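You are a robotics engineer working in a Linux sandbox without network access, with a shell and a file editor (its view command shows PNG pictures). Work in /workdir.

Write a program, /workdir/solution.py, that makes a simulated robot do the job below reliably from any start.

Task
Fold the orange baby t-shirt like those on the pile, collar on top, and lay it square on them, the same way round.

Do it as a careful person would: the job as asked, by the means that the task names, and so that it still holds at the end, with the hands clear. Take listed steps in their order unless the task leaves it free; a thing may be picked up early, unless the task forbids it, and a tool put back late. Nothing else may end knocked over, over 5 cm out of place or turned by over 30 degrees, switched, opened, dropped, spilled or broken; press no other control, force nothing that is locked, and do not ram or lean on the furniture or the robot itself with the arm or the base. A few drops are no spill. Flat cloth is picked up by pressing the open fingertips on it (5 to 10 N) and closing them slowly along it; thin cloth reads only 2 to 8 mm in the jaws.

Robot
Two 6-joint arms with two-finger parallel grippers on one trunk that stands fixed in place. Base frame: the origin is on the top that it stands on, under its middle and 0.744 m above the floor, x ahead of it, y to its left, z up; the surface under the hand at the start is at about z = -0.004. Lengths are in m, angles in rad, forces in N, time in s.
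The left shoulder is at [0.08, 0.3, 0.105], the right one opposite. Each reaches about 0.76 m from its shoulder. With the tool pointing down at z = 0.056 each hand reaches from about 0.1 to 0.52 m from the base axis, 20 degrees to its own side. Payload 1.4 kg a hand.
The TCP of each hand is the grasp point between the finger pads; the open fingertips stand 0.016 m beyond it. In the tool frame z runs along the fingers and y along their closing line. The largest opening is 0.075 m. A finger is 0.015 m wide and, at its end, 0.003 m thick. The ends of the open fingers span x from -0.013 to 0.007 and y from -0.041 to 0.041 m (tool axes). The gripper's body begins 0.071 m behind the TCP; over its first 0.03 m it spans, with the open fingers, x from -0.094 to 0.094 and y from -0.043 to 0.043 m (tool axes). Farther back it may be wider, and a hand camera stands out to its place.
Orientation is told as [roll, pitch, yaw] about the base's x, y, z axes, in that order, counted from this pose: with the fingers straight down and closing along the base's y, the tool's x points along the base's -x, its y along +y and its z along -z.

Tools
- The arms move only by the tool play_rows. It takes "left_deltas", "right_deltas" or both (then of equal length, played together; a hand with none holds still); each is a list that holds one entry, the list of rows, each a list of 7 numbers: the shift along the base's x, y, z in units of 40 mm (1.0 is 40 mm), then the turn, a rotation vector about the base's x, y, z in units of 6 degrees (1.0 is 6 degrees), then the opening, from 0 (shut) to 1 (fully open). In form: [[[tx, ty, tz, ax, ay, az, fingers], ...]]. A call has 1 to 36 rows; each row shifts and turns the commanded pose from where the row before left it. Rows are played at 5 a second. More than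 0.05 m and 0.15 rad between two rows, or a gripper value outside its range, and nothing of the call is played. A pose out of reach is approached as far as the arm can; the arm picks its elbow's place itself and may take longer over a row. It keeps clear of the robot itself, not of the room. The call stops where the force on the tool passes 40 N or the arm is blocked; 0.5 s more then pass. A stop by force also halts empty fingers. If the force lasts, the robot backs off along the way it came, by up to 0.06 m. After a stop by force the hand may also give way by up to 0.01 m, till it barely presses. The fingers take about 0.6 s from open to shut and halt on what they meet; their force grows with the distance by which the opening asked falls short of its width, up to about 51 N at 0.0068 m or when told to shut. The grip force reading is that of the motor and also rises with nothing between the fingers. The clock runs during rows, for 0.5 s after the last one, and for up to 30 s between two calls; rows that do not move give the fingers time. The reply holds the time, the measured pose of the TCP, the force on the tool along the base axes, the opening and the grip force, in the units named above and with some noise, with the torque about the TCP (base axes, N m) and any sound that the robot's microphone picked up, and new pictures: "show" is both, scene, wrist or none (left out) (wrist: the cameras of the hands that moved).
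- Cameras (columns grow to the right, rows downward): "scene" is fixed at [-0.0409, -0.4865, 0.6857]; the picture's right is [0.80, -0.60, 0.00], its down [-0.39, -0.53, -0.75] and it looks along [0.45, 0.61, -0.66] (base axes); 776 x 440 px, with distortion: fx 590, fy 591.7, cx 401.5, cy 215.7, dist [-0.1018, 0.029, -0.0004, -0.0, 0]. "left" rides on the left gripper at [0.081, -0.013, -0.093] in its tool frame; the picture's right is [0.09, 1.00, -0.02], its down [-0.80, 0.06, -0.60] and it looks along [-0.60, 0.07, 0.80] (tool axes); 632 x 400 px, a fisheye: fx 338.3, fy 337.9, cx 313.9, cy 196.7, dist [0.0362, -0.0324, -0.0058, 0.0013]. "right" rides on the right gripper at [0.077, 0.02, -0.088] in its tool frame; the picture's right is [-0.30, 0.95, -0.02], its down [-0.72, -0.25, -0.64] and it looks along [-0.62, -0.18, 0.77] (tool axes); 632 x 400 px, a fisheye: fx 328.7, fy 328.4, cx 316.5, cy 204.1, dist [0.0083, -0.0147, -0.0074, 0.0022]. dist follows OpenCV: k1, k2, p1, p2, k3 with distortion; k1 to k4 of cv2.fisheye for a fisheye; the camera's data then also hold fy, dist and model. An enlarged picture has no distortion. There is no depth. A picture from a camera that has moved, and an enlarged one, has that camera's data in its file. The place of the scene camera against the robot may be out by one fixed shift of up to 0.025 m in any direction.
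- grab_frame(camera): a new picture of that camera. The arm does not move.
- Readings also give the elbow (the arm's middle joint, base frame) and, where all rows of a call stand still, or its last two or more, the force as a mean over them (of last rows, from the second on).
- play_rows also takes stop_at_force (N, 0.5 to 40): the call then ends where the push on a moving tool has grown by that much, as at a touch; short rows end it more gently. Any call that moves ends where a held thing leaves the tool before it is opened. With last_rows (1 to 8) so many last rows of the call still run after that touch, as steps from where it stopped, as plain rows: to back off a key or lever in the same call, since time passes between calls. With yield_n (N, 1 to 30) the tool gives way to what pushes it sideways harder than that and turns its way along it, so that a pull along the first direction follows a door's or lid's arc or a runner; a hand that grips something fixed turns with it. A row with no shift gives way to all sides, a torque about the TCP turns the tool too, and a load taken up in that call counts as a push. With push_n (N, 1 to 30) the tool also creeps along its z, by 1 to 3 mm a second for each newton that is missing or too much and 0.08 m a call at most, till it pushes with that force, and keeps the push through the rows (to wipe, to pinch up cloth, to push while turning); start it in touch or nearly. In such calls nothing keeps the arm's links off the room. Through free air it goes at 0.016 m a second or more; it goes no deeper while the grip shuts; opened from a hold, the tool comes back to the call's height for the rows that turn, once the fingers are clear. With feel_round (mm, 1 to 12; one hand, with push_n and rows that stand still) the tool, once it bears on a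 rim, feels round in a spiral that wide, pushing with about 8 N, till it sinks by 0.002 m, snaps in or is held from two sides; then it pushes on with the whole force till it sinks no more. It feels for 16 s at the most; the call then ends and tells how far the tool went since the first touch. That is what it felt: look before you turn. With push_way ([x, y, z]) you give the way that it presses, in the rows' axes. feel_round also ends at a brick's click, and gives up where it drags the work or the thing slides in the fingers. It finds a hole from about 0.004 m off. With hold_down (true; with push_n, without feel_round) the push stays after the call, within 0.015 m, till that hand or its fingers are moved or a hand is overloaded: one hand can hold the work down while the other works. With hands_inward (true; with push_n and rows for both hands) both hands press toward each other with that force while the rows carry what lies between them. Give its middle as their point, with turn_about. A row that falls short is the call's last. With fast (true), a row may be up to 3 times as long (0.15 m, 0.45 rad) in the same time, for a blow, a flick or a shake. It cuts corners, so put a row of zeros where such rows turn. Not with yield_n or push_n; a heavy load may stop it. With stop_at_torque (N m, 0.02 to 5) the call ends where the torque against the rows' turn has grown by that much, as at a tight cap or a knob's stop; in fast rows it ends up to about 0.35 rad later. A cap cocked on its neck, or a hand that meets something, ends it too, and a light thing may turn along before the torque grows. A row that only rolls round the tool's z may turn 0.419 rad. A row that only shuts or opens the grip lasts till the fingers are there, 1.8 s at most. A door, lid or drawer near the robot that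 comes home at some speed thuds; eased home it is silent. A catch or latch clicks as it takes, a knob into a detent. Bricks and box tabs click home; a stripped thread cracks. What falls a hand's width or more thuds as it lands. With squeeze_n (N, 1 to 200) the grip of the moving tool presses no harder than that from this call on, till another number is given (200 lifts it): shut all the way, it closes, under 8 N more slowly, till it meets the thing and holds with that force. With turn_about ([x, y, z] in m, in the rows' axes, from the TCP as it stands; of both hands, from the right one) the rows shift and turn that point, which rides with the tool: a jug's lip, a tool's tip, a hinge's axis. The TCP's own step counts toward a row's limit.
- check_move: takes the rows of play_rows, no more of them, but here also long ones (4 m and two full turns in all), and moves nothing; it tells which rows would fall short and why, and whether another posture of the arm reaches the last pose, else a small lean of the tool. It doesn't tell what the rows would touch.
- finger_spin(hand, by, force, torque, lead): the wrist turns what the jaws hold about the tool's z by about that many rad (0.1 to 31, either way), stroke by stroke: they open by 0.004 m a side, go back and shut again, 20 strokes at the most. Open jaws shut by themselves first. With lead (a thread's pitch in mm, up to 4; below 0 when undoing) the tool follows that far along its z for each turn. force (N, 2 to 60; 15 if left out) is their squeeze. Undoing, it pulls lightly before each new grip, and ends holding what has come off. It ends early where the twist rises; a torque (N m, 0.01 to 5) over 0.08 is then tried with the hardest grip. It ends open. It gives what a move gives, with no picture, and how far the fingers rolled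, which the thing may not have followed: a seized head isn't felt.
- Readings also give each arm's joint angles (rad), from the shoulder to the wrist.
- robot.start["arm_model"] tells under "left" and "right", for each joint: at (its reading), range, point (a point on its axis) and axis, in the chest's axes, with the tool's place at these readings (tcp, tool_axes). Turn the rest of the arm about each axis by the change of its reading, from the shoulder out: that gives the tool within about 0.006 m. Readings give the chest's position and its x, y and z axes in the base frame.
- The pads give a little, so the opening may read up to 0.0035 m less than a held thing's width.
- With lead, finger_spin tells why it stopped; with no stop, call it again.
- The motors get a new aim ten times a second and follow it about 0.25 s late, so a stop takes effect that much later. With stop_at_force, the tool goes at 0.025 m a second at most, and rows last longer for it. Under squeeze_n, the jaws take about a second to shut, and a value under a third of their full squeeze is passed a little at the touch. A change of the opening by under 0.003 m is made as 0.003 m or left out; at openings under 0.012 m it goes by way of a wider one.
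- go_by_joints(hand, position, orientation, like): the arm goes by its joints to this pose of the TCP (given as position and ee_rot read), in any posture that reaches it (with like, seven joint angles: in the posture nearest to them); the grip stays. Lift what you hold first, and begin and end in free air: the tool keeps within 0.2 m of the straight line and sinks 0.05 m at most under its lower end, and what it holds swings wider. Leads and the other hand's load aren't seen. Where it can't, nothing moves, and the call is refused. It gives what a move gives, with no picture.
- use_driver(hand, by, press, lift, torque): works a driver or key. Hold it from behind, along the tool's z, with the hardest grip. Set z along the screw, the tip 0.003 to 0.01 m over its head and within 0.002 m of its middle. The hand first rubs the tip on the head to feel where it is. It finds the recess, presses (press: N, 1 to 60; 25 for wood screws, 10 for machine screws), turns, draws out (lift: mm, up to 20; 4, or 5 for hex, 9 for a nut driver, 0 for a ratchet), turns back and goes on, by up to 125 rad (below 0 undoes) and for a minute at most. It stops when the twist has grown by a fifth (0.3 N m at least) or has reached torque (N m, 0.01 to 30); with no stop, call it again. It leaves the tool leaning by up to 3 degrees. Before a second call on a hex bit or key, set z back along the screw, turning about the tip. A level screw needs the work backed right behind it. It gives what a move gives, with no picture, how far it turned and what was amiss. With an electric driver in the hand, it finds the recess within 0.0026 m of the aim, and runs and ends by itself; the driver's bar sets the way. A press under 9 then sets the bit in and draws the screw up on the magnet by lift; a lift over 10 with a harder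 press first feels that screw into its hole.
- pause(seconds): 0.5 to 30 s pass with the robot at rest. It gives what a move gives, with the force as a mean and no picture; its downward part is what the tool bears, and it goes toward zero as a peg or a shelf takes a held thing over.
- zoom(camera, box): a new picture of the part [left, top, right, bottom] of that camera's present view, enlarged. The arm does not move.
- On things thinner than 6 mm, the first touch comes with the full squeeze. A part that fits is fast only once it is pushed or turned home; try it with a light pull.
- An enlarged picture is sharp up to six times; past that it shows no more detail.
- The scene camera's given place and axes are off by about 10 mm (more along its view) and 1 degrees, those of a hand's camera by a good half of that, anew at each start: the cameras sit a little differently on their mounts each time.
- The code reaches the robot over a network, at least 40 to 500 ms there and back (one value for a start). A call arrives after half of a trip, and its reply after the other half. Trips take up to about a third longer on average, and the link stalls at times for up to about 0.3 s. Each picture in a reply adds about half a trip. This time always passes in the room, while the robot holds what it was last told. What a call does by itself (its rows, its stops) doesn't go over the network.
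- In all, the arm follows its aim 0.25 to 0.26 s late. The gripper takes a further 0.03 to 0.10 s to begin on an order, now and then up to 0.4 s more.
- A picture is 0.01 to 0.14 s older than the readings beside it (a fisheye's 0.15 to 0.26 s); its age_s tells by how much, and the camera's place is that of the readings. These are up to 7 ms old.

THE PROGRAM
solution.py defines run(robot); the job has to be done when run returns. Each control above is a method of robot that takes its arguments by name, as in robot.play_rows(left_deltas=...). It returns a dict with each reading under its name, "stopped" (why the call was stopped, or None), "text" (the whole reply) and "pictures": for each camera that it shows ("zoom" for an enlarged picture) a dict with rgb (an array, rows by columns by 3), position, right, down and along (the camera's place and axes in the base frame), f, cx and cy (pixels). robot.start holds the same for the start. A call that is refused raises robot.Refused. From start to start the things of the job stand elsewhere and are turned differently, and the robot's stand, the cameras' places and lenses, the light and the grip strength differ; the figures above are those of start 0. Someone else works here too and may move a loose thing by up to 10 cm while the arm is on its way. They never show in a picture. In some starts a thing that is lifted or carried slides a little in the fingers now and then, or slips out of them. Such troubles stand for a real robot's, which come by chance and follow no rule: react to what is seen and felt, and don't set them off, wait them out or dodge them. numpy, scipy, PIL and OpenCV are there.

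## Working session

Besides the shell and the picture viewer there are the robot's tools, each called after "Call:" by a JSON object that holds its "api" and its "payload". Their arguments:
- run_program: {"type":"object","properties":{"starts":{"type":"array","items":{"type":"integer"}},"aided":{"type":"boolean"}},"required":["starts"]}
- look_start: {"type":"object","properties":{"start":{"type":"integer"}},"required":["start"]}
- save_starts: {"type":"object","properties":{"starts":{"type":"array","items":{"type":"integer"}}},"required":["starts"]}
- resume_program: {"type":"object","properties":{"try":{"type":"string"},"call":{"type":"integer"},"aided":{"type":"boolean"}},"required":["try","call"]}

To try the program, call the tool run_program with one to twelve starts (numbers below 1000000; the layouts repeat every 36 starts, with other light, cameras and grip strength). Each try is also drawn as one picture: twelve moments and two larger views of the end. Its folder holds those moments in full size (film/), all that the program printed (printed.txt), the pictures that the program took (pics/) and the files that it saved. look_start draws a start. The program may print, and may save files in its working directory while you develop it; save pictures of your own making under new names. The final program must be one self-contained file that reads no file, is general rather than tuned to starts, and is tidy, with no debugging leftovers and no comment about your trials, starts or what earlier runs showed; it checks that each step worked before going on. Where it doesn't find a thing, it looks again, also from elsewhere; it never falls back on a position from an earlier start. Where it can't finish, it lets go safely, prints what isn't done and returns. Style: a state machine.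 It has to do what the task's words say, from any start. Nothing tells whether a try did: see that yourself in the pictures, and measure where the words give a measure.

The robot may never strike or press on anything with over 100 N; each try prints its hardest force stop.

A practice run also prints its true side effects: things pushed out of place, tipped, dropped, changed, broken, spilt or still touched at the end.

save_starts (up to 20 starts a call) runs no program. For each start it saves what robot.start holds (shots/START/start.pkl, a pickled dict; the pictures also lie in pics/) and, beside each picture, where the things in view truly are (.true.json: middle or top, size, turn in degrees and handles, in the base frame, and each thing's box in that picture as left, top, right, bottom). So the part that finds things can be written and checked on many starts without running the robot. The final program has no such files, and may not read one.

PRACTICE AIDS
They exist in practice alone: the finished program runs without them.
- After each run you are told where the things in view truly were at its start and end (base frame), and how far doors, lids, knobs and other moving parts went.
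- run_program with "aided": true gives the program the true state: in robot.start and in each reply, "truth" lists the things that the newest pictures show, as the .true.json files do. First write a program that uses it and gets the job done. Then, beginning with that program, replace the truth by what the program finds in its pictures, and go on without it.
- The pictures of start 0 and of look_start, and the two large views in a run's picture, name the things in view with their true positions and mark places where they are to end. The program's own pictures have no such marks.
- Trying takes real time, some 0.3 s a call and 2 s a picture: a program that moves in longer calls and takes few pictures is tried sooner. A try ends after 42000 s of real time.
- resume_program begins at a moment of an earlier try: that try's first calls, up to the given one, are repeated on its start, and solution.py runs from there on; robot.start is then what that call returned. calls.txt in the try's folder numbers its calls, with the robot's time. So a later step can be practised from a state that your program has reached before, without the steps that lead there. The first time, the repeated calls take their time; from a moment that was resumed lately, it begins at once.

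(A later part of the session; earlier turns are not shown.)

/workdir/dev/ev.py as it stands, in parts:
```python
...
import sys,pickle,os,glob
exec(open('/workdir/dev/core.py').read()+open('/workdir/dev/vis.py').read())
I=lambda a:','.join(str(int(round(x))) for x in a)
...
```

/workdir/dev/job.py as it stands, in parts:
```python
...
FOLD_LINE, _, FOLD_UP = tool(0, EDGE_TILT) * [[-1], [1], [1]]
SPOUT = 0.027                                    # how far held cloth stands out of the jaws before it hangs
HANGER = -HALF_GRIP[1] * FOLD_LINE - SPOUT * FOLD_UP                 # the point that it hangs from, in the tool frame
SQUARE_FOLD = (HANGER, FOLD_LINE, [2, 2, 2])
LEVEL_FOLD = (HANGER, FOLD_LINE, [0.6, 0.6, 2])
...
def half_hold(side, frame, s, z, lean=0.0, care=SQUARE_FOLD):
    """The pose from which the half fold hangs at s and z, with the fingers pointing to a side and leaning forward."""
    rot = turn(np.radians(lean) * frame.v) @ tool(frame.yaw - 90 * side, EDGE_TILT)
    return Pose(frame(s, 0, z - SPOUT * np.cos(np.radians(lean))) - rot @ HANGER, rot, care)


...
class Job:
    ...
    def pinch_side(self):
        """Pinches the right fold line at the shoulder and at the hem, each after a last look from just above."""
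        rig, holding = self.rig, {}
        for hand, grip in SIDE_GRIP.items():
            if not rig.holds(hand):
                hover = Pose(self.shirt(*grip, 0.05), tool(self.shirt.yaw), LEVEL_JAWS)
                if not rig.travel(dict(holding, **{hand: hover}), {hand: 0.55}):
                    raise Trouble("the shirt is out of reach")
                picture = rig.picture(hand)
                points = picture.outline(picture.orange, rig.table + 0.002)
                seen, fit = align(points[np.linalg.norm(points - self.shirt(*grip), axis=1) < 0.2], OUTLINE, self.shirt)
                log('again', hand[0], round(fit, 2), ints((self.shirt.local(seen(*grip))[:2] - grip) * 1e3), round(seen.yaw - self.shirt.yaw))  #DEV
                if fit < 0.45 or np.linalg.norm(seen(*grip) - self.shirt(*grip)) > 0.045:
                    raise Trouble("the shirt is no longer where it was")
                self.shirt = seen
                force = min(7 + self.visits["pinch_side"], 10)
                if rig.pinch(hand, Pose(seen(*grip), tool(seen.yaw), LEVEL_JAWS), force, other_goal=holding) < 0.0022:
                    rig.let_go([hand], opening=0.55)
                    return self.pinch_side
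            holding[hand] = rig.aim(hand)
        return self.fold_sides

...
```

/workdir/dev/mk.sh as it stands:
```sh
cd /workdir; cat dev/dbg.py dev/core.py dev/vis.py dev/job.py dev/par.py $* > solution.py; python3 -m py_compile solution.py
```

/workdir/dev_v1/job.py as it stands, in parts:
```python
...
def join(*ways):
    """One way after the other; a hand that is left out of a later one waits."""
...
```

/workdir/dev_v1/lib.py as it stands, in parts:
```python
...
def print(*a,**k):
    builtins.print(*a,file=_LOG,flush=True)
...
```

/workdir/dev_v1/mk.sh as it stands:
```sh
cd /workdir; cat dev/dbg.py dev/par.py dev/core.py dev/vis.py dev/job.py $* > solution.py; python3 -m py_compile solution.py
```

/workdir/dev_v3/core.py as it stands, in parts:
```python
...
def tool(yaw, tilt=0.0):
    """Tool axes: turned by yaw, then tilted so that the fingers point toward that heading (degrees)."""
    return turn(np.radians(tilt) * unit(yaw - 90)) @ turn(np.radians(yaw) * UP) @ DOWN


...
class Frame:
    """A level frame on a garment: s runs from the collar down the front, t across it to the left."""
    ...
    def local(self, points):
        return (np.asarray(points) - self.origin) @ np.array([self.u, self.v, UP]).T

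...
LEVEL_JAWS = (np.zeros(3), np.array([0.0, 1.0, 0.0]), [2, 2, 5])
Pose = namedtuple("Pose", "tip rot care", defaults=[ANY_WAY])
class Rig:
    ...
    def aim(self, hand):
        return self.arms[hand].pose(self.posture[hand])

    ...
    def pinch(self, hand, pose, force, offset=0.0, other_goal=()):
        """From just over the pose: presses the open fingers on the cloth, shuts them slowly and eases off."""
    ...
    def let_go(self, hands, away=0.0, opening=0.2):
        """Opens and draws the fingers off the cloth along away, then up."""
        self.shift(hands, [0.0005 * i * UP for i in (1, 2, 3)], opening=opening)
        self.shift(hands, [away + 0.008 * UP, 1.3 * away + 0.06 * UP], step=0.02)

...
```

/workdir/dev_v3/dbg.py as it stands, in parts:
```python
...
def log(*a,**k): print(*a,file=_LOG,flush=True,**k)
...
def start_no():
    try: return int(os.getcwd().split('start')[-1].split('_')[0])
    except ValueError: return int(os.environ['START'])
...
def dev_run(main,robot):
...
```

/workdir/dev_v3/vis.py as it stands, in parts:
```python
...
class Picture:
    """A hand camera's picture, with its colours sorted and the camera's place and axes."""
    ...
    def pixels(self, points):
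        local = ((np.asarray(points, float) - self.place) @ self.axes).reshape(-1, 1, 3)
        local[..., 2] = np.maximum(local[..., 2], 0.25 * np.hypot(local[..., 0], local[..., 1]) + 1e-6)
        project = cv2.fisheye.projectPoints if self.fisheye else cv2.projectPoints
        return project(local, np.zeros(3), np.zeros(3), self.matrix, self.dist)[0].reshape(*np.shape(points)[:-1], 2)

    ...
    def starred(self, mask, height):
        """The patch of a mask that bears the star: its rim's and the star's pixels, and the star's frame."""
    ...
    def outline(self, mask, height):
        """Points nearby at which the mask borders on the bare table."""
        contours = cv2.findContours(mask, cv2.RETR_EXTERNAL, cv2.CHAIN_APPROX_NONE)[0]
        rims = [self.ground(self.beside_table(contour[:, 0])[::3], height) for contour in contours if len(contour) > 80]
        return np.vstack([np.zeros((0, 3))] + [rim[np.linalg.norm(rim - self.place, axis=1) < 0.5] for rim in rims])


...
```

Call:
{"api": "run_program", "payload": {"starts": [260,261,266,269,275,277,279,281,282,284,285,273]}}

```text
start 260: the program ran to its end; ended at 156 s after 81 calls; force stops 0; side effects: none; picture: runs/046_start260/film.png
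truly, at the start (base frame, m): orange baby t-shirt middle [0.369, 0.131, -0.004], its own corners (two of the hem, then the upper outer ends) [[0.524, -0.034, -0.005], [0.572, 0.231, -0.002], [0.32, 0.352, -0.004], [0.245, -0.059, -0.004]], the middle of its top edge [0.211, 0.16, -0.005], 100% lying open; folded blue baby t-shirt middle [0.473, 0.439, 0.044], turned 88.0 degrees; folded yellow baby t-shirt middle [0.467, 0.433, 0.023], turned 90.0 degrees; folded green baby t-shirt middle [0.473, 0.441, 0.003], turned 87.0 degrees
truly, at the end (base frame, m): orange baby t-shirt middle [0.482, 0.437, 0.068], its own corners (two of the hem, then the upper outer ends) [[0.414, 0.42, 0.065], [0.396, 0.472, 0.062], [0.495, 0.4, 0.063], [0.44, 0.465, 0.074]], the middle of its top edge [0.392, 0.446, 0.058], 27% lying open; folded blue baby t-shirt middle [0.473, 0.439, 0.044], turned 88.0 degrees; folded yellow baby t-shirt middle [0.467, 0.433, 0.023], turned 90.0 degrees; folded green baby t-shirt middle [0.473, 0.441, 0.003], turned 87.0 degrees
The shirt is folded and lies on the pile.

start 261: the program ran to its end; ended at 138 s after 84 calls; force stops 0; side effects: none; picture: runs/046_start261/film.png
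truly, at the start (base frame, m): orange baby t-shirt middle [0.359, 0.115, 0.0], its own corners (two of the hem, then the upper outer ends) [[0.517, -0.048, -0.001], [0.56, 0.218, 0.002], [0.306, 0.335, 0.0], [0.239, -0.077, 0.0]], the middle of its top edge [0.2, 0.141, -0.001], 100% lying open; folded blue baby t-shirt middle [0.33, 0.476, 0.047], turned 122.0 degrees; folded yellow baby t-shirt middle [0.33, 0.472, 0.027], turned 123.0 degrees; folded green baby t-shirt middle [0.332, 0.478, 0.007], turned 120.0 degrees
truly, at the end (base frame, m): orange baby t-shirt middle [0.335, 0.484, 0.07], its own corners (two of the hem, then the upper outer ends) [[0.287, 0.422, 0.069], [0.244, 0.475, 0.066], [0.36, 0.444, 0.066], [0.275, 0.494, 0.071]], the middle of its top edge [0.255, 0.437, 0.062], 28% lying open; folded blue baby t-shirt middle [0.33, 0.476, 0.047], turned 122.0 degrees; folded yellow baby t-shirt middle [0.33, 0.472, 0.027], turned 123.0 degrees; folded green baby t-shirt middle [0.332, 0.478, 0.007], turned 120.0 degrees
The shirt is folded and lies on the pile.

start 266: the program ran to its end; ended at 161 s after 81 calls; force stops 0; side effects: none; picture: runs/046_start266/film.png
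truly, at the start (base frame, m): orange baby t-shirt middle [0.248, 0.08, -0.006], its own corners (two of the hem, then the upper outer ends) [[0.4, -0.088, -0.006], [0.453, 0.176, -0.004], [0.204, 0.302, -0.005], [0.121, -0.108, -0.005]], the middle of its top edge [0.09, 0.112, -0.006], 100% lying open; folded blue baby t-shirt middle [0.266, 0.434, 0.042], turned 81.0 degrees; folded yellow baby t-shirt middle [0.262, 0.432, 0.022], turned 82.0 degrees; folded green baby t-shirt middle [0.269, 0.439, 0.002], turned 80.0 degrees
truly, at the end (base frame, m): orange baby t-shirt middle [0.262, 0.446, 0.064], its own corners (two of the hem, then the upper outer ends) [[0.184, 0.414, 0.062], [0.198, 0.485, 0.065], [0.217, 0.448, 0.057], [0.206, 0.444, 0.06]], the middle of its top edge [0.178, 0.462, 0.053], 31% lying open; folded blue baby t-shirt middle [0.266, 0.434, 0.042], turned 81.0 degrees
The shirt is folded and lies on the pile.

start 269: the program ran to its end; ended at 133 s after 87 calls; force stops 0; side effects: none; picture: runs/046_start269/film.png
truly, at the start (base frame, m): orange baby t-shirt middle [0.353, 0.083, -0.006], its own corners (two of the hem, then the upper outer ends) [[0.53, -0.058, -0.006], [0.539, 0.211, -0.004], [0.272, 0.295, -0.005], [0.258, -0.123, -0.005]], the middle of its top edge [0.192, 0.088, -0.007], 100% lying open; folded blue baby t-shirt middle [0.381, 0.434, 0.042], turned 83.0 degrees; folded yellow baby t-shirt middle [0.377, 0.432, 0.022], turned 84.0 degrees; folded green baby t-shirt middle [0.383, 0.439, 0.002], turned 82.0 degrees
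truly, at the end (base frame, m): orange baby t-shirt middle [0.391, 0.436, 0.065], its own corners (two of the hem, then the upper outer ends) [[0.307, 0.39, 0.059], [0.31, 0.48, 0.062], [0.376, 0.396, 0.063], [0.353, 0.471, 0.064]], the middle of its top edge [0.305, 0.449, 0.058], 27% lying open; folded blue baby t-shirt middle [0.381, 0.434, 0.042], turned 83.0 degrees; folded yellow baby t-shirt middle [0.377, 0.432, 0.022], turned 84.0 degrees; folded green baby t-shirt middle [0.383, 0.439, 0.002], turned 82.0 degrees
The shirt is folded and lies on the pile.

start 275: the program ran to its end; ended at 154 s after 81 calls; force stops 0; side effects: none; picture: runs/046_start275/film.png
truly, at the start (base frame, m): orange baby t-shirt middle [0.258, 0.063, 0.002], its own corners (two of the hem, then the upper outer ends) [[0.417, -0.098, 0.002], [0.458, 0.168, 0.004], [0.203, 0.282, 0.003], [0.139, -0.131, 0.003]], the middle of its top edge [0.099, 0.087, 0.001], 100% lying open; folded blue baby t-shirt middle [0.303, 0.398, 0.05], turned 86.0 degrees; folded yellow baby t-shirt middle [0.296, 0.392, 0.03], turned 87.0 degrees; folded green baby t-shirt middle [0.303, 0.399, 0.01], turned 85.0 degrees
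truly, at the end (base frame, m): orange baby t-shirt middle [0.305, 0.405, 0.071], its own corners (two of the hem, then the upper outer ends) [[0.224, 0.33, 0.075], [0.233, 0.442, 0.069], [0.26, 0.406, 0.065], [0.262, 0.415, 0.071]], the middle of its top edge [0.219, 0.409, 0.063], 32% lying open
The shirt is folded and lies on the pile.

start 277: the program ran to its end; ended at 132 s after 81 calls; force stops 0; side effects: none; picture: runs/046_start277/film.png
truly, at the start (base frame, m): orange baby t-shirt middle [0.316, 0.02, -0.006], its own corners (two of the hem, then the upper outer ends) [[0.447, -0.165, -0.006], [0.531, 0.09, -0.004], [0.299, 0.246, -0.005], [0.167, -0.151, -0.005]], the middle of its top edge [0.164, 0.071, -0.007], 100% lying open; folded blue baby t-shirt middle [0.365, 0.418, 0.042], turned 90.0 degrees; folded yellow baby t-shirt middle [0.359, 0.409, 0.022], turned 91.0 degrees; folded green baby t-shirt middle [0.364, 0.417, 0.001], turned 88.0 degrees
truly, at the end (base frame, m): orange baby t-shirt middle [0.368, 0.419, 0.063], its own corners (two of the hem, then the upper outer ends) [[0.282, 0.354, 0.059], [0.28, 0.458, 0.061], [0.356, 0.39, 0.057], [0.337, 0.455, 0.065]], the middle of its top edge [0.283, 0.421, 0.059], 29% lying open
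The shirt is folded and lies on the pile.

start 279: the program ran to its end; ended at 150 s after 81 calls; force stops 0; side effects: none; picture: runs/046_start279/film.png
truly, at the start (base frame, m): orange baby t-shirt middle [0.366, 0.113, 0.0], its own corners (two of the hem, then the upper outer ends) [[0.578, 0.036, 0.0], [0.502, 0.294, 0.002], [0.222, 0.289, 0.001], [0.341, -0.112, 0.001]], the middle of its top edge [0.211, 0.068, 0.0], 100% lying open; folded blue baby t-shirt middle [0.331, 0.44, 0.048], turned 102.0 degrees; folded yellow baby t-shirt middle [0.327, 0.43, 0.028], turned 104.0 degrees; folded green baby t-shirt middle [0.331, 0.439, 0.008], turned 101.0 degrees
truly, at the end (base frame, m): orange baby t-shirt middle [0.341, 0.444, 0.072], its own corners (two of the hem, then the upper outer ends) [[0.266, 0.395, 0.068], [0.249, 0.452, 0.067], [0.354, 0.395, 0.067], [0.294, 0.473, 0.072]], the middle of its top edge [0.255, 0.433, 0.067], 26% lying open; folded blue baby t-shirt middle [0.331, 0.44, 0.048], turned 102.0 degrees; folded yellow baby t-shirt middle [0.327, 0.43, 0.028], turned 104.0 degrees; folded green baby t-shirt middle [0.331, 0.439, 0.008], turned 101.0 degrees
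The shirt is folded and lies on the pile.

start 281: the program ran to its end; ended at 134 s after 81 calls; force stops 0; side effects: none; picture: runs/046_start281/film.png
truly, at the start (base frame, m): orange baby t-shirt middle [0.357, 0.122, -0.003], its own corners (two of the hem, then the upper outer ends) [[0.539, -0.013, -0.004], [0.539, 0.257, -0.001], [0.269, 0.331, -0.003], [0.269, -0.087, -0.003]], the middle of its top edge [0.196, 0.122, -0.004], 100% lying open; folded blue baby t-shirt middle [0.44, 0.491, 0.044], turned 116.0 degrees; folded yellow baby t-shirt middle [0.439, 0.483, 0.024], turned 117.0 degrees; folded green baby t-shirt middle [0.441, 0.489, 0.004], turned 114.0 degrees
truly, at the end (base frame, m): orange baby t-shirt middle [0.45, 0.498, 0.068], its own corners (two of the hem, then the upper outer ends) [[0.4, 0.433, 0.066], [0.365, 0.482, 0.062], [0.463, 0.451, 0.064], [0.407, 0.509, 0.067]], the middle of its top edge [0.365, 0.468, 0.062], 28% lying open
The shirt is folded and lies on the pile.

start 282: the program ran to its end; ended at 153 s after 81 calls; force stops 0; side effects: none; picture: runs/046_start282/film.png
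truly, at the start (base frame, m): orange baby t-shirt middle [0.291, 0.085, -0.006], its own corners (two of the hem, then the upper outer ends) [[0.474, -0.048, -0.006], [0.472, 0.221, -0.004], [0.201, 0.293, -0.005], [0.205, -0.125, -0.005]], the middle of its top edge [0.13, 0.084, -0.007], 100% lying open; folded blue baby t-shirt middle [0.303, 0.522, 0.042], turned 116.0 degrees; folded yellow baby t-shirt middle [0.303, 0.516, 0.022], turned 117.0 degrees; folded green baby t-shirt middle [0.305, 0.523, 0.002], turned 115.0 degrees
truly, at the end (base frame, m): orange baby t-shirt middle [0.31, 0.532, 0.065], its own corners (two of the hem, then the upper outer ends) [[0.257, 0.47, 0.061], [0.22, 0.519, 0.062], [0.326, 0.482, 0.06], [0.255, 0.55, 0.069]], the middle of its top edge [0.223, 0.5, 0.061], 27% lying open
The shirt is folded and lies on the pile.

start 284: the program ran to its end; ended at 141 s after 81 calls; force stops 0; side effects: none; picture: runs/046_start284/film.png
truly, at the start (base frame, m): orange baby t-shirt middle [0.296, 0.015, -0.006], its own corners (two of the hem, then the upper outer ends) [[0.462, -0.139, -0.006], [0.491, 0.128, -0.003], [0.232, 0.232, -0.005], [0.185, -0.183, -0.005]], the middle of its top edge [0.136, 0.033, -0.006], 100% lying open; folded blue baby t-shirt middle [0.339, 0.296, 0.042], turned 82.0 degrees; folded yellow baby t-shirt middle [0.335, 0.301, 0.022], turned 83.0 degrees
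truly, at the end (base frame, m): orange baby t-shirt middle [0.34, 0.292, 0.067], its own corners (two of the hem, then the upper outer ends) [[0.267, 0.276, 0.066], [0.264, 0.316, 0.063], [0.344, 0.257, 0.061], [0.3, 0.324, 0.066]], the middle of its top edge [0.252, 0.309, 0.057], 27% lying open; folded blue baby t-shirt middle [0.339, 0.296, 0.042], turned 82.0 degrees; folded yellow baby t-shirt middle [0.335, 0.301, 0.022], turned 83.0 degrees
The shirt is folded and lies on the pile.

start 285: the program ran to its end; ended at 137 s after 84 calls; force stops 0; side effects: none; picture: runs/046_start285/film.png
truly, at the start (base frame, m): orange baby t-shirt middle [0.387, 0.106, -0.003], its own corners (two of the hem, then the upper outer ends) [[0.589, 0.004, -0.003], [0.543, 0.269, -0.001], [0.265, 0.297, -0.002], [0.336, -0.115, -0.002]], the middle of its top edge [0.228, 0.078, -0.003], 100% lying open; folded blue baby t-shirt middle [0.392, 0.454, 0.045], turned 73.0 degrees; folded yellow baby t-shirt middle [0.387, 0.459, 0.025], turned 74.0 degrees; folded green baby t-shirt middle [0.395, 0.462, 0.005], turned 71.0 degrees
truly, at the end (base frame, m): orange baby t-shirt middle [0.396, 0.459, 0.068], its own corners (two of the hem, then the upper outer ends) [[0.314, 0.445, 0.068], [0.32, 0.538, 0.066], [0.373, 0.424, 0.068], [0.351, 0.495, 0.063]], the middle of its top edge [0.315, 0.488, 0.063], 29% lying open; folded blue baby t-shirt middle [0.392, 0.454, 0.045], turned 73.0 degrees; folded yellow baby t-shirt middle [0.387, 0.459, 0.025], turned 74.0 degrees
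The shirt is folded and lies on the pile.

start 273: the program ran to its end; ended at 137 s after 81 calls; force stops 0; side effects: none; picture: runs/046_start273/film.png
truly, at the start (base frame, m): orange baby t-shirt middle [0.286, 0.005, -0.002], its own corners (two of the hem, then the upper outer ends) [[0.41, -0.185, -0.002], [0.503, 0.068, 0.0], [0.276, 0.231, -0.001], [0.132, -0.161, -0.001]], the middle of its top edge [0.135, 0.06, -0.002], 100% lying open; folded blue baby t-shirt middle [0.246, 0.398, 0.046], turned 108.0 degrees; folded yellow baby t-shirt middle [0.244, 0.388, 0.026], turned 110.0 degrees; folded green baby t-shirt middle [0.247, 0.396, 0.006], turned 107.0 degrees
truly, at the end (base frame, m): orange baby t-shirt middle [0.256, 0.407, 0.071], its own corners (two of the hem, then the upper outer ends) [[0.21, 0.329, 0.066], [0.183, 0.406, 0.066], [0.228, 0.368, 0.064], [0.195, 0.401, 0.076]], the middle of its top edge [0.176, 0.382, 0.058], 29% lying open; folded blue baby t-shirt middle [0.246, 0.398, 0.046], turned 108.0 degrees; folded yellow baby t-shirt middle [0.244, 0.388, 0.026], turned 110.0 degrees; folded green baby t-shirt middle [0.247, 0.396, 0.006], turned 107.0 degrees
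The shirt is folded and lies on the pile.
```

```bash
cd /workdir && cat > dev/kk.sh <<'E'
cd /workdir; for k in hover hang chk '!!' '??' 'no sight' 'again l' 'again r'; do echo "$k: $(grep -h "^ *$k" runs/$1_*/log.txt | cut -c1-48 | sed "s/^ *$k//; s/ \[\[.*//; s/ \[\]//" | tr '\n' ';')"; done; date
E
python3 dev/ev.py 046 4 300; bash dev/kk.sh 046
```

```text
260(8) 1 0 d 87 153,145,134 w 7.6 seen [-3,5,-4,-11] 
261(9) 1 0 d 87 159,149,135 w 6.7 seen [-3,-1,-1,-8] 
266(14) 1 0 d 87 164,155,143 w 7.4 seen [6,8,-4,18] 
269(17) 1 0 d 87 150,151,152 w 7.4 seen [-3,8,-1,-5] 
273(21) 1 0 t 102 153,146,136 w 6.7 seen [-6,8,8,4] 
275(23) 1 0 d 87 173,163,149 w 7.1 seen [3,11,-1,15] 
277(25) 1 0 d 87 155,151,146 w 7.5 seen [0,5,-4,1] 
279(27) 1 0 d 87 145,137,127 w 7.0 seen [-6,-4,2,-11] 
281(29) 1 0 d 87 152,149,144 w 6.6 seen [-3,2,2,-8] 
282(30) 1 0 d 87 148,145,141 w 7.0 seen [3,-4,2,-5] 
284(32) 1 0 d 87 152,143,131 w 6.7 seen [6,5,-7,-8] 
285(33) 1 0 d 87 149,146,142 w 6.5 seen [0,-1,-1,1] 
hover:  325 0.07; 406 0.04; 398 0.12; 365 0.03; 349 0.0; 352 0.01; 357 0.07; 377 0.14; 394 0.03; 394 0.13; 435 0.11; 430 0.14;
hang:  [-6,-7,-100,-5]; [-9,-4,-124,-14]; [-6,-4,-7,-8]; [-6,-7,-10,-8]; [-6,-4,-106,-5]; [-9,-7,-4,-5]; [-6,-7,-7,-5]; [-6,-16,-133,-11]; [-9,-1,-106,-8]; [-6,-4,-7,-5]; [-9,-7,-118,-8]; [-9,-4,-4,-11];
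chk: 
!!: 
??: 
no sight:  right -25 True None;
again l:  0.83 [-1,-3] 0; 0.81 [-2,-4] 1; 0.96 [0,-1] 0; 0.86 [-1,-1] 0; 0.87 [-1,-3] 0; 0.91 [-5,0] 0; 0.84 [-2,-2] 0; 0.87 [-3,-2] 0; 0.81 [-2,-4] 0; 0.83 [-2,-1] 0; 0.82 [-3,-1] 0; 0.82 [-4,0] 0;
again r:  0.82 [-17,13] 2; 0.8 [-13,-3] 1; 1.0 [-10,-4] 2; 0.91 [-5,-4] 2; 1.0 [-8,-1] 1; 1.0 [-9,1] 2; 0.87 [-10,6] 2; 0.76 [-12,5] 1; 0.72 [-12,0] 0; 0.82 [-7,-2] 1; 0.89 [-13,-3] 1; 0.7 [-21,5] 1;
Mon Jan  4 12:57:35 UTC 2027
```

View /workdir/dev/m.png

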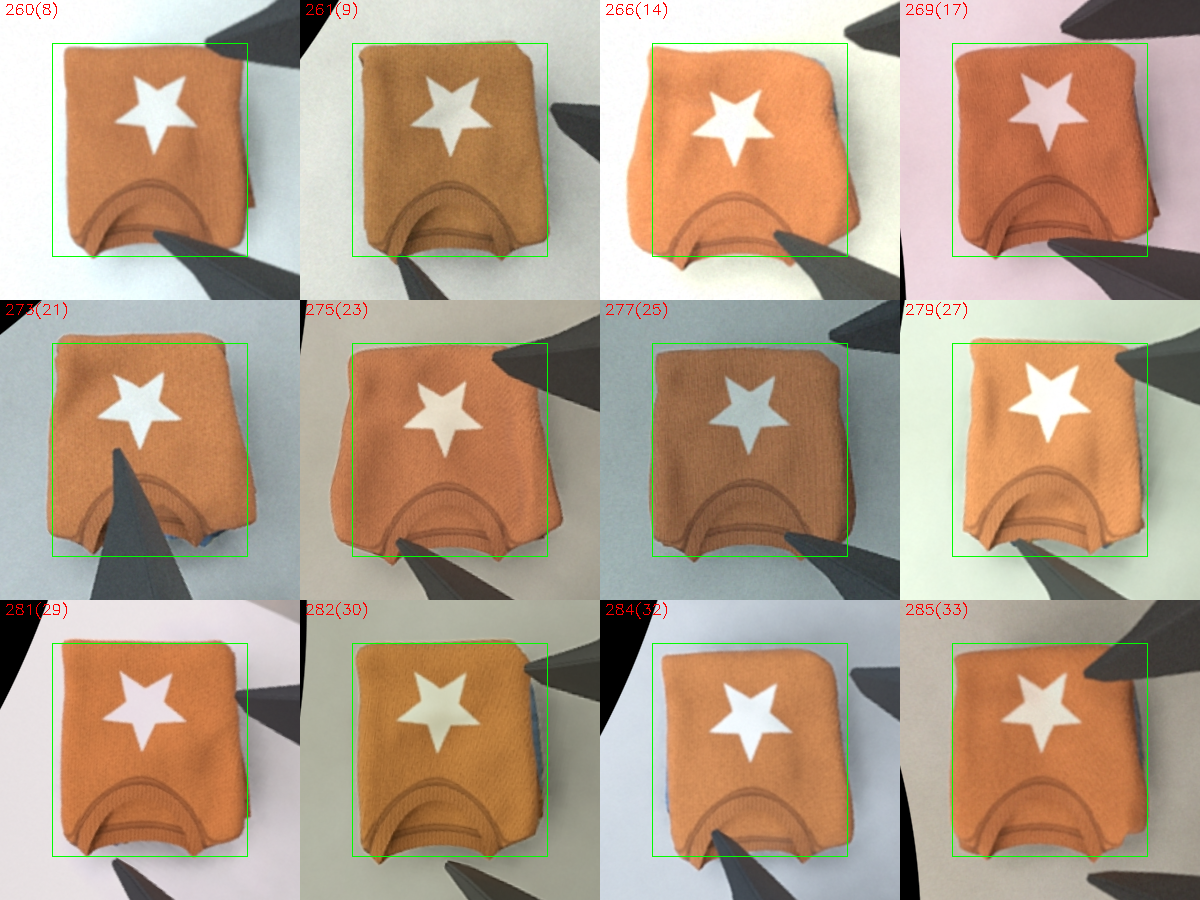

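```bash
cd /workdir && cat > dev/sw.py <<'E'
import sys,glob,pickle,numpy as np
rows=[]
for d in [d for r in sys.argv[1].split(',') for d in glob.glob(f'/workdir/runs/{r}_*')]:
    k=int(d.split('start')[-1].split('_')[0]); L=open(d+'/log.txt').read().split('\n'); g=lambda key,i=0:([l for l in L if l.startswith(key)] or ['? [0,0,0,0] ? ?'])[i].split()
    S=pickle.load(open(d+'/states.pkl','rb')); j=S[max(S)][0]; o=j['shirt']['origin']
    rows.append((eval(g('strip',-1)[1])[1],f"{k}({k%36}) at {o[0]*1e3:.0f},{o[1]*1e3:.0f},{j['shirt']['yaw']:.0f} L {' '.join(g('shut l')[2:5])} R {' '.join(g('shut r')[2:5])} | {' '.join(g('strip',-1)[1:])}"))
for _,r in sorted(rows): print(r)
E
python3 dev/sw.py 044,045,046
```

```text
150(6) at 161,38,-5 L 2.9 [0,0,-2] [0,-1,0] R 3.4 [-7,-2,-7] [0,-10,0] | [336,145,142,137] [[332,-14],[345,20],[104,-38],[69,26],[4,12]]
279(27) at 197,63,17 L 3.2 [-2,2,9] [-1,-1,1] R 3.2 [-6,0,4] [-1,-34,-2] | [327,145,137,127] []
282(30) at 123,75,2 L 3.6 [-1,-1,2] [0,2,0] R 3.6 [-2,-1,1] [0,-15,0] | [334,148,145,141] []
220(4) at 171,-7,-2 L 3.6 [3,2,0] [0,-1,0] R 3.2 [-5,-1,-6] [0,-11,-1] | [336,149,142,132] [[319,-8],[330,18],[92,-32],[52,32],[-7,11]]
237(21) at 126,50,-18 L 3.3 [-2,1,-5] [-1,10,0] R 3.6 [1,-1,0] [0,0,1] | [336,149,143,135] [[330,-16],[330,10],[100,-27],[58,20],[-5,-1]]
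285(33) at 198,73,11 L 3.5 [0,2,2] [0,-1,0] R 3.0 [-5,-3,-4] [-1,-30,-2] | [328,149,146,142] []
244(28) at 96,-40,12 L 3.2 [-1,5,2] [-1,-1,1] R 2.8 [-3,-3,-1] [-1,-14,1] | [333,150,142,131] [[335,-12],[334,7],[109,-39],[61,38],[1,6]]
269(17) at 182,74,-1 L 3.9 [2,2,1] [0,-1,0] R 3.0 [-4,-1,0] [0,-17,-1] | [336,150,151,152] []
217(1) at 151,72,-10 L 3.4 [2,1,6] [0,-1,0] R 3.0 [-3,0,-6] [0,-7,0] | [334,151,142,131] [[327,-19],[328,2],[89,-37],[63,33],[-2,6]]
281(29) at 178,114,1 L 3.8 [-1,2,1] [0,0,0] R 3.0 [-6,-4,1] [0,-25,-1] | [332,152,149,144] []
284(32) at 126,23,-4 L 3.2 [1,2,1] [0,-1,1] R 2.6 [-2,0,-2] [0,-9,0] | [336,152,143,131] []
216(0) at 146,-49,4 L 3.1 [0,5,-1] [-1,-1,0] R 3.1 [-2,-1,1] [0,-17,1] | [336,153,146,136] [[314,-16],[327,10],[90,-28],[49,38],[-8,5]]
247(31) at 100,146,4 L 3.8 [1,0,-4] [0,-1,0] R 3.1 [-3,2,6] [0,-22,-1] | [335,153,148,143] [[338,-9],[347,18],[110,-39],[69,39],[10,10]]
260(8) at 203,163,-10 L 3.2 [1,0,3] [0,-1,0] R 2.8 [-6,1,-6] [-1,-27,-3] | [333,153,145,134] []
273(21) at 124,52,-18 L 3.9 [-5,2,5] [0,14,0] R 5.3 [-1,-2,4] [0,0,0] | [332,153,146,136] []
240(24) at 111,129,-26 L 3.4 [2,-1,-1] [0,-1,0] R 3.1 [1,-3,8] [0,-1,0] | [336,155,148,139] [[319,-14],[324,8],[87,-25],[47,44],[-10,3]]
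277(25) at 147,69,-16 L 3.2 [1,-1,4] [0,0,0] R 4.1 [0,-2,-2] [0,0,1] | [328,155,151,146] []
221(5) at 139,8,2 L 3.3 [1,3,-5] [-1,-1,0] R 2.9 [-3,-2,3] [0,-17,0] | [337,156,145,130] [[330,-2],[335,8],[107,-28],[61,32],[2,6]]
226(10) at 143,80,1 L 3.2 [2,1,-7] [-1,-1,0] R 2.9 [-5,-2,1] [0,-17,0] | [335,158,146,129] [[323,-13],[329,1],[109,-27],[51,38],[-2,0]]
228(12) at 95,-107,4 L 2.9 [-2,0,1] [2,36,-3] R 3.5 [0,-4,-9] [-1,-8,1] | [333,159,150,137] [[333,-18],[338,15],[110,9],[83,22],[10,13]]
261(9) at 181,135,-7 L 3.5 [1,2,-1] [0,-1,0] R 2.9 [-5,-2,-1] [0,-20,-1] | [342,159,149,135] []
229(13) at 81,47,2 L 3.0 [-1,-2,-2] [0,10,0] R 3.4 [-2,-2,-6] [0,-6,0] | [336,163,148,127] [[328,-9],[327,2],[98,-20],[56,15],[-3,6]]
266(14) at 66,101,-10 L 3.4 [0,-2,-1] [0,24,0] R 3.4 [-1,0,-4] [0,1,0] | [332,164,155,143] []
234(18) at 86,76,-7 L 3.2 [0,1,0] [-1,17,0] R 3.2 [0,1,-5] [0,-1,0] | [334,169,154,132] [[335,-29],[337,-7],[117,-24],[70,27],[8,11]]
160(16) at 71,66,-18 L 3.4 [3,-4,-1] [0,21,0] R 2.9 [4,1,-1] [0,6,0] | [331,171,158,140] [[326,-44],[334,5],[101,-27],[70,20],[0,8]]
275(23) at 87,80,-6 L 3.4 [0,0,7] [0,16,0] R 3.8 [-1,-4,8] [0,0,1] | [327,173,163,149] []
```

```bash
cd /workdir && cat > dev/sv.py <<'E'
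# sv.py dirs...: top views of the strip in the program's strip frame
import sys,pickle,glob
exec(open('/workdir/dev/core.py').read()+open('/workdir/dev/vis.py').read())
ims=[]
for d0 in sys.argv[1:]:
    S=pickle.load(open(d0+'/states.pkl','rb')); j=S[max(S)][0]; F=Frame(j['strip']['origin'],j['strip']['yaw']); d=pickle.load(open(sorted(glob.glob(d0+'/*_check_strip_left.pkl'))[-1],'rb')); c=Picture(d['pic'],d['pose'])
    s,t=np.mgrid[.36:-.03:-.001,.105:-.105:-.001]; uv=c.pixels(F(s[...,None],t[...,None],.008)).astype(np.float32); im=cv2.remap(c.rgb,uv[...,0],uv[...,1],cv2.INTER_LINEAR)[:,:,::-1].copy()
    cv2.rectangle(im,(30,24),(180,360),(0,255,0),1); cv2.putText(im,d0.split('start')[-1],(4,14),0,.5,(0,0,255),1); ims.append(im)
while len(ims)%6: ims.append(ims[0]*0)
cv2.imwrite('/workdir/dev/m.png',np.vstack([np.hstack(ims[i:i+6]) for i in range(0,len(ims),6)]))
E
python3 dev/sv.py runs/046_start{279,282,266,275} runs/045_start{234,229}
```

```text
(no output)
```

View /workdir/dev/m.png

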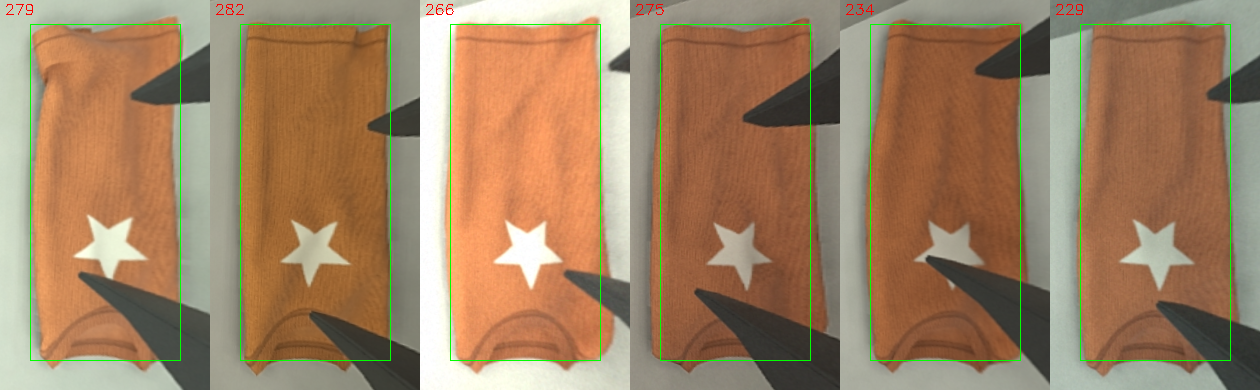

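```bash
cd /workdir && cat > dev/se.py <<'E'
# se.py RUNS: strip edges and star in the commanded strip frame
import sys,pickle,glob
exec(open('/workdir/dev/core.py').read()+open('/workdir/dev/vis.py').read())
I=lambda a:','.join('-' if np.isnan(x) else str(int(round(x*1e3))) for x in a); rows=[]
for d0 in [d for r in sys.argv[1].split(',') for d in glob.glob(f'/workdir/runs/{r}_*')]:
    k=int(d0.split('start')[-1].split('_')[0]); L=open(d0+'/log.txt').read().split('\n'); g=lambda key,i=0:([l for l in L if l.startswith(key)] or ['? ? 0 [0,0,0] [0,0,0]'])[i].split()
    d=pickle.load(open(sorted(glob.glob(d0+'/*_check_strip_left.pkl'))[-1],'rb')); c=Picture(d['pic'],d['pose']); F=Frame([.16,.075,d['table']],-22)
    s,t,_=F.local(c.outline(c.orange,d['table']+.006)).T; e=lambda sd:[np.median(np.r_[t[(abs(s-a)<.02)&(sd*t>.04)]]) if ((abs(s-a)<.02)&(sd*t>.04)).any() else np.nan for a in (.035,.11,.2,.3)]
    st=c.starred(c.orange,d['table']+.012); 
    rows.append((eval(g('shut l')[4])[1],f"{k}({k%36}) tiltL {eval(g('shut l')[4])[1]} z{eval(g('shut l')[3])[2]} R {eval(g('shut r')[4])[1]} z{eval(g('shut r')[3])[2]} left {I(e(1))} right {I(e(-1))} star {st and I(F.local(st[2].origin)[:2])} {L[0][:60] if not L[0].startswith('cal') else ''}"))
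for _,r in sorted(rows): print(r)
E
python3 dev/se.py 044,045,046
```

```text
150(6) tiltL -1 z-2 R -10 z-7 left 51,55,55,56 right -94,-91,-85,-86 star 116,-13    . 2 3.1 ('l', [0, 0, 0], 0, 75.0) ('r', [0, -2, 0], -2, 7
216(0) tiltL -1 z-1 R -17 z1 left 57,58,62,58 right -94,-92,-84,-79 star 116,-18    . 2 3.3 ('l', [0, 0, 0], 0, 75.0) ('r', [1, 6, -2], 1, 75
217(1) tiltL -1 z6 R -7 z-6 left 54,57,56,55 right -,-56,-84,- star None    . 2 3.1 ('l', [0, 0, -1], 0, 75.0) ('r', [0, -1, -3], 2, 
220(4) tiltL -1 z0 R -11 z-6 left 49,54,54,52 right -99,-92,-86,-83 star 119,-18    . 2 3.2 ('l', [0, 0, 0], 0, 75.0) ('r', [0, -1, -1], 1, 7
221(5) tiltL -1 z-5 R -17 z3 left 52,58,58,50 right -96,-89,-83,-82 star 116,-21    . 2 3.5 ('l', [0, 0, 0], 0, 75.0) ('r', [-3, 0, -2], 1, 7
226(10) tiltL -1 z-7 R -17 z1 left 50,58,57,51 right -,-61,-86,-81 star None    . 2 3.8 ('l', [0, 0, 0], 1, 74.9) ('r', [0, 4, -2], 2, 74
240(24) tiltL -1 z-1 R -1 z8 left 59,62,66,60 right -97,-89,-81,-79 star 106,-18    . 2 2.9 ('l', [0, 0, 0], 0, 75.0) ('r', [0, 3, -5], 1, 75
244(28) tiltL -1 z2 R -14 z-1 left 55,60,57,47 right -89,-86,-84,-86 star None    . 2 3.3 ('l', [0, 0, 0], 0, 75.2) ('r', [-1, 0, -3], 2, 7
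247(31) tiltL -1 z-4 R -22 z6 left 49,58,62,58 right -99,-92,-86,-82 star 113,-21    . 2 3.0 ('l', [0, -1, 0], 1, 75.0) ('r', [2, 2, -2], 1, 7
260(8) tiltL -1 z3 R -27 z-6 left 50,61,61,54 right -94,-62,-82,-84 star None    . 2 3.6 ('l', [0, -1, 0], 0, 75.0) ('r', [0, 5, -4], 2, 7
261(9) tiltL -1 z-1 R -20 z-1 left 52,59,60,54 right -101,-93,-85,-79 star 115,-19    . 2 3.1 ('l', [0, 0, 0], 1, 74.9) ('r', [0, 2, 1], 2, 74.
269(17) tiltL -1 z1 R -17 z0 left 50,58,63,60 right -97,-60,-89,-92 star None    . 2 2.9 ('l', [1, 0, 0], 0, 75.0) ('r', [-2, -1, 0], 2, 7
279(27) tiltL -1 z9 R -34 z4 left 47,53,52,50 right -,-58,-84,-93 star None    . 2 3.3 ('l', [0, 0, 0], 0, 75.0) ('r', [-2, 1, -2], 2, 7
284(32) tiltL -1 z1 R -9 z-2 left 48,58,60,55 right -96,-87,-79,-76 star 113,-19    . 2 3.1 ('l', [0, 0, 0], 0, 75.1) ('r', [-1, 1, -2], 2, 7
285(33) tiltL -1 z2 R -30 z-4 left 50,57,62,68 right -98,-93,-83,-82 star 115,-21    . 2 2.9 ('l', [0, 0, 0], 0, 75.0) ('r', [0, -1, -1], 0, 7
277(25) tiltL 0 z4 R 0 z-2 left 56,61,62,59 right -94,-91,-89,-87 star 111,-19    . 2 3.0 ('l', [0, 0, 0], 0, 75.0) ('r', [-1, -2, -2], 1, 
281(29) tiltL 0 z1 R -25 z1 left 52,56,55,46 right -97,-94,-93,-98 star 116,-20    . 2 3.0 ('l', [1, 0, 0], 0, 75.0) ('r', [-6, 1, -1], 1, 7
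282(30) tiltL 2 z2 R -15 z1 left 52,55,57,53 right -91,-91,-87,-87 star 115,-13    . 2 3.3 ('l', [0, 0, 0], 0, 75.0) ('r', [-2, 1, -1], 1, 7
229(13) tiltL 10 z-2 R -6 z-6 left 59,66,62,55 right -94,-89,-81,-75 star 113,-10    . 2 3.3 ('l', [0, 0, 0], 1, 74.9) ('r', [-2, 3, 2], 1, 74
237(21) tiltL 10 z-5 R 0 z0 left 60,63,60,54 right -86,-82,-81,-80 star 114,-13    . 2 3.4 ('l', [0, 0, 0], 0, 75.0) ('r', [-2, 2, -1], 2, 7
273(21) tiltL 14 z5 R 0 z4 left 70,69,61,54 right -86,-83,-82,-84 star None    . 2 3.0 ('l', [0, 0, 0], 1, 75.0) ('r', [0, 4, 0], 1, 75.
275(23) tiltL 16 z7 R 0 z8 left 71,71,67,57 right -103,-97,-94,-91 star 113,-13    . 2 3.5 ('l', [-1, 0, 0], -1, 75.0) ('r', [-1, 5, -3], 1,
234(18) tiltL 17 z0 R -1 z-5 left 48,57,59,47 right -100,-81,-92,-88 star None    . 2 3.1 ('l', [0, 0, 0], 0, 74.9) ('r', [1, 0, -1], 3, 74
160(16) tiltL 21 z-1 R 6 z-1 left 58,66,70,63 right -105,-98,-83,-76 star 112,-12    . 2 2.9 ('l', [1, 0, 0], 0, 75.0) ('r', [-1, -2, 0], -1, 
266(14) tiltL 24 z-1 R 1 z-4 left 58,66,65,59 right -99,-91,-86,-80 star 108,-12    . 2 3.4 ('l', [0, 0, 0], 1, 75.0) ('r', [2, -1, -4], 2, 7
228(12) tiltL 36 z1 R -8 z-9 left 55,57,54,49 right -100,-51,-95,-90 star None    . 2 3.5 ('l', [1, 0, 0], 1, 75.1) ('r', [1, 4, -2], 1, 75
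```

```bash
cd /workdir && cp dev/{core,vis,job,dbg}.py dev_v3/ && python3 - <<'E'
p='/workdir/dev/job.py'; s=open(p).read()
old=s[s.index("                force = min(7"):s.index("                    rig.let_go([hand], opening=0.55)")]
new='''                inward = min(0.035 * np.hypot(*rig.aim(hand).rot[:2, 2]), 0.009)     # leaning fingers gather farther out
                pose = Pose(seen(grip[0], grip[1] + inward), tool(seen.yaw), LEVEL_JAWS)
                if rig.pinch(hand, pose, min(7 + self.visits["pinch_side"], 10), other_goal=holding) < 0.0022:
'''
s=s.replace(old,new)
open(p,'w').write(s)
E
cat > dev/par.py <<'E'
_T="HALF_GRIP=(.163,.043); HANGER=-.043*FOLD_LINE-SPOUT*FOLD_UP; SQUARE_FOLD=(HANGER,FOLD_LINE,[2,2,2]); LEVEL_FOLD=(HANGER,FOLD_LINE,[.6,.6,2]); half_hold.__defaults__=(0.,SQUARE_FOLD)"
_V={_T:range(324,360)}
for _v,_ks in _V.items():
    if start_no() in _ks: exec(_v); log(_v)
main=run
def run(robot): dev_run(main,robot)
E
sed -i "s/ {L\[0\]\[:60\] if not L\[0\].startswith('cal') else ''}//" dev/se.py; bash dev/mk.sh
```

```text
(no output)
```

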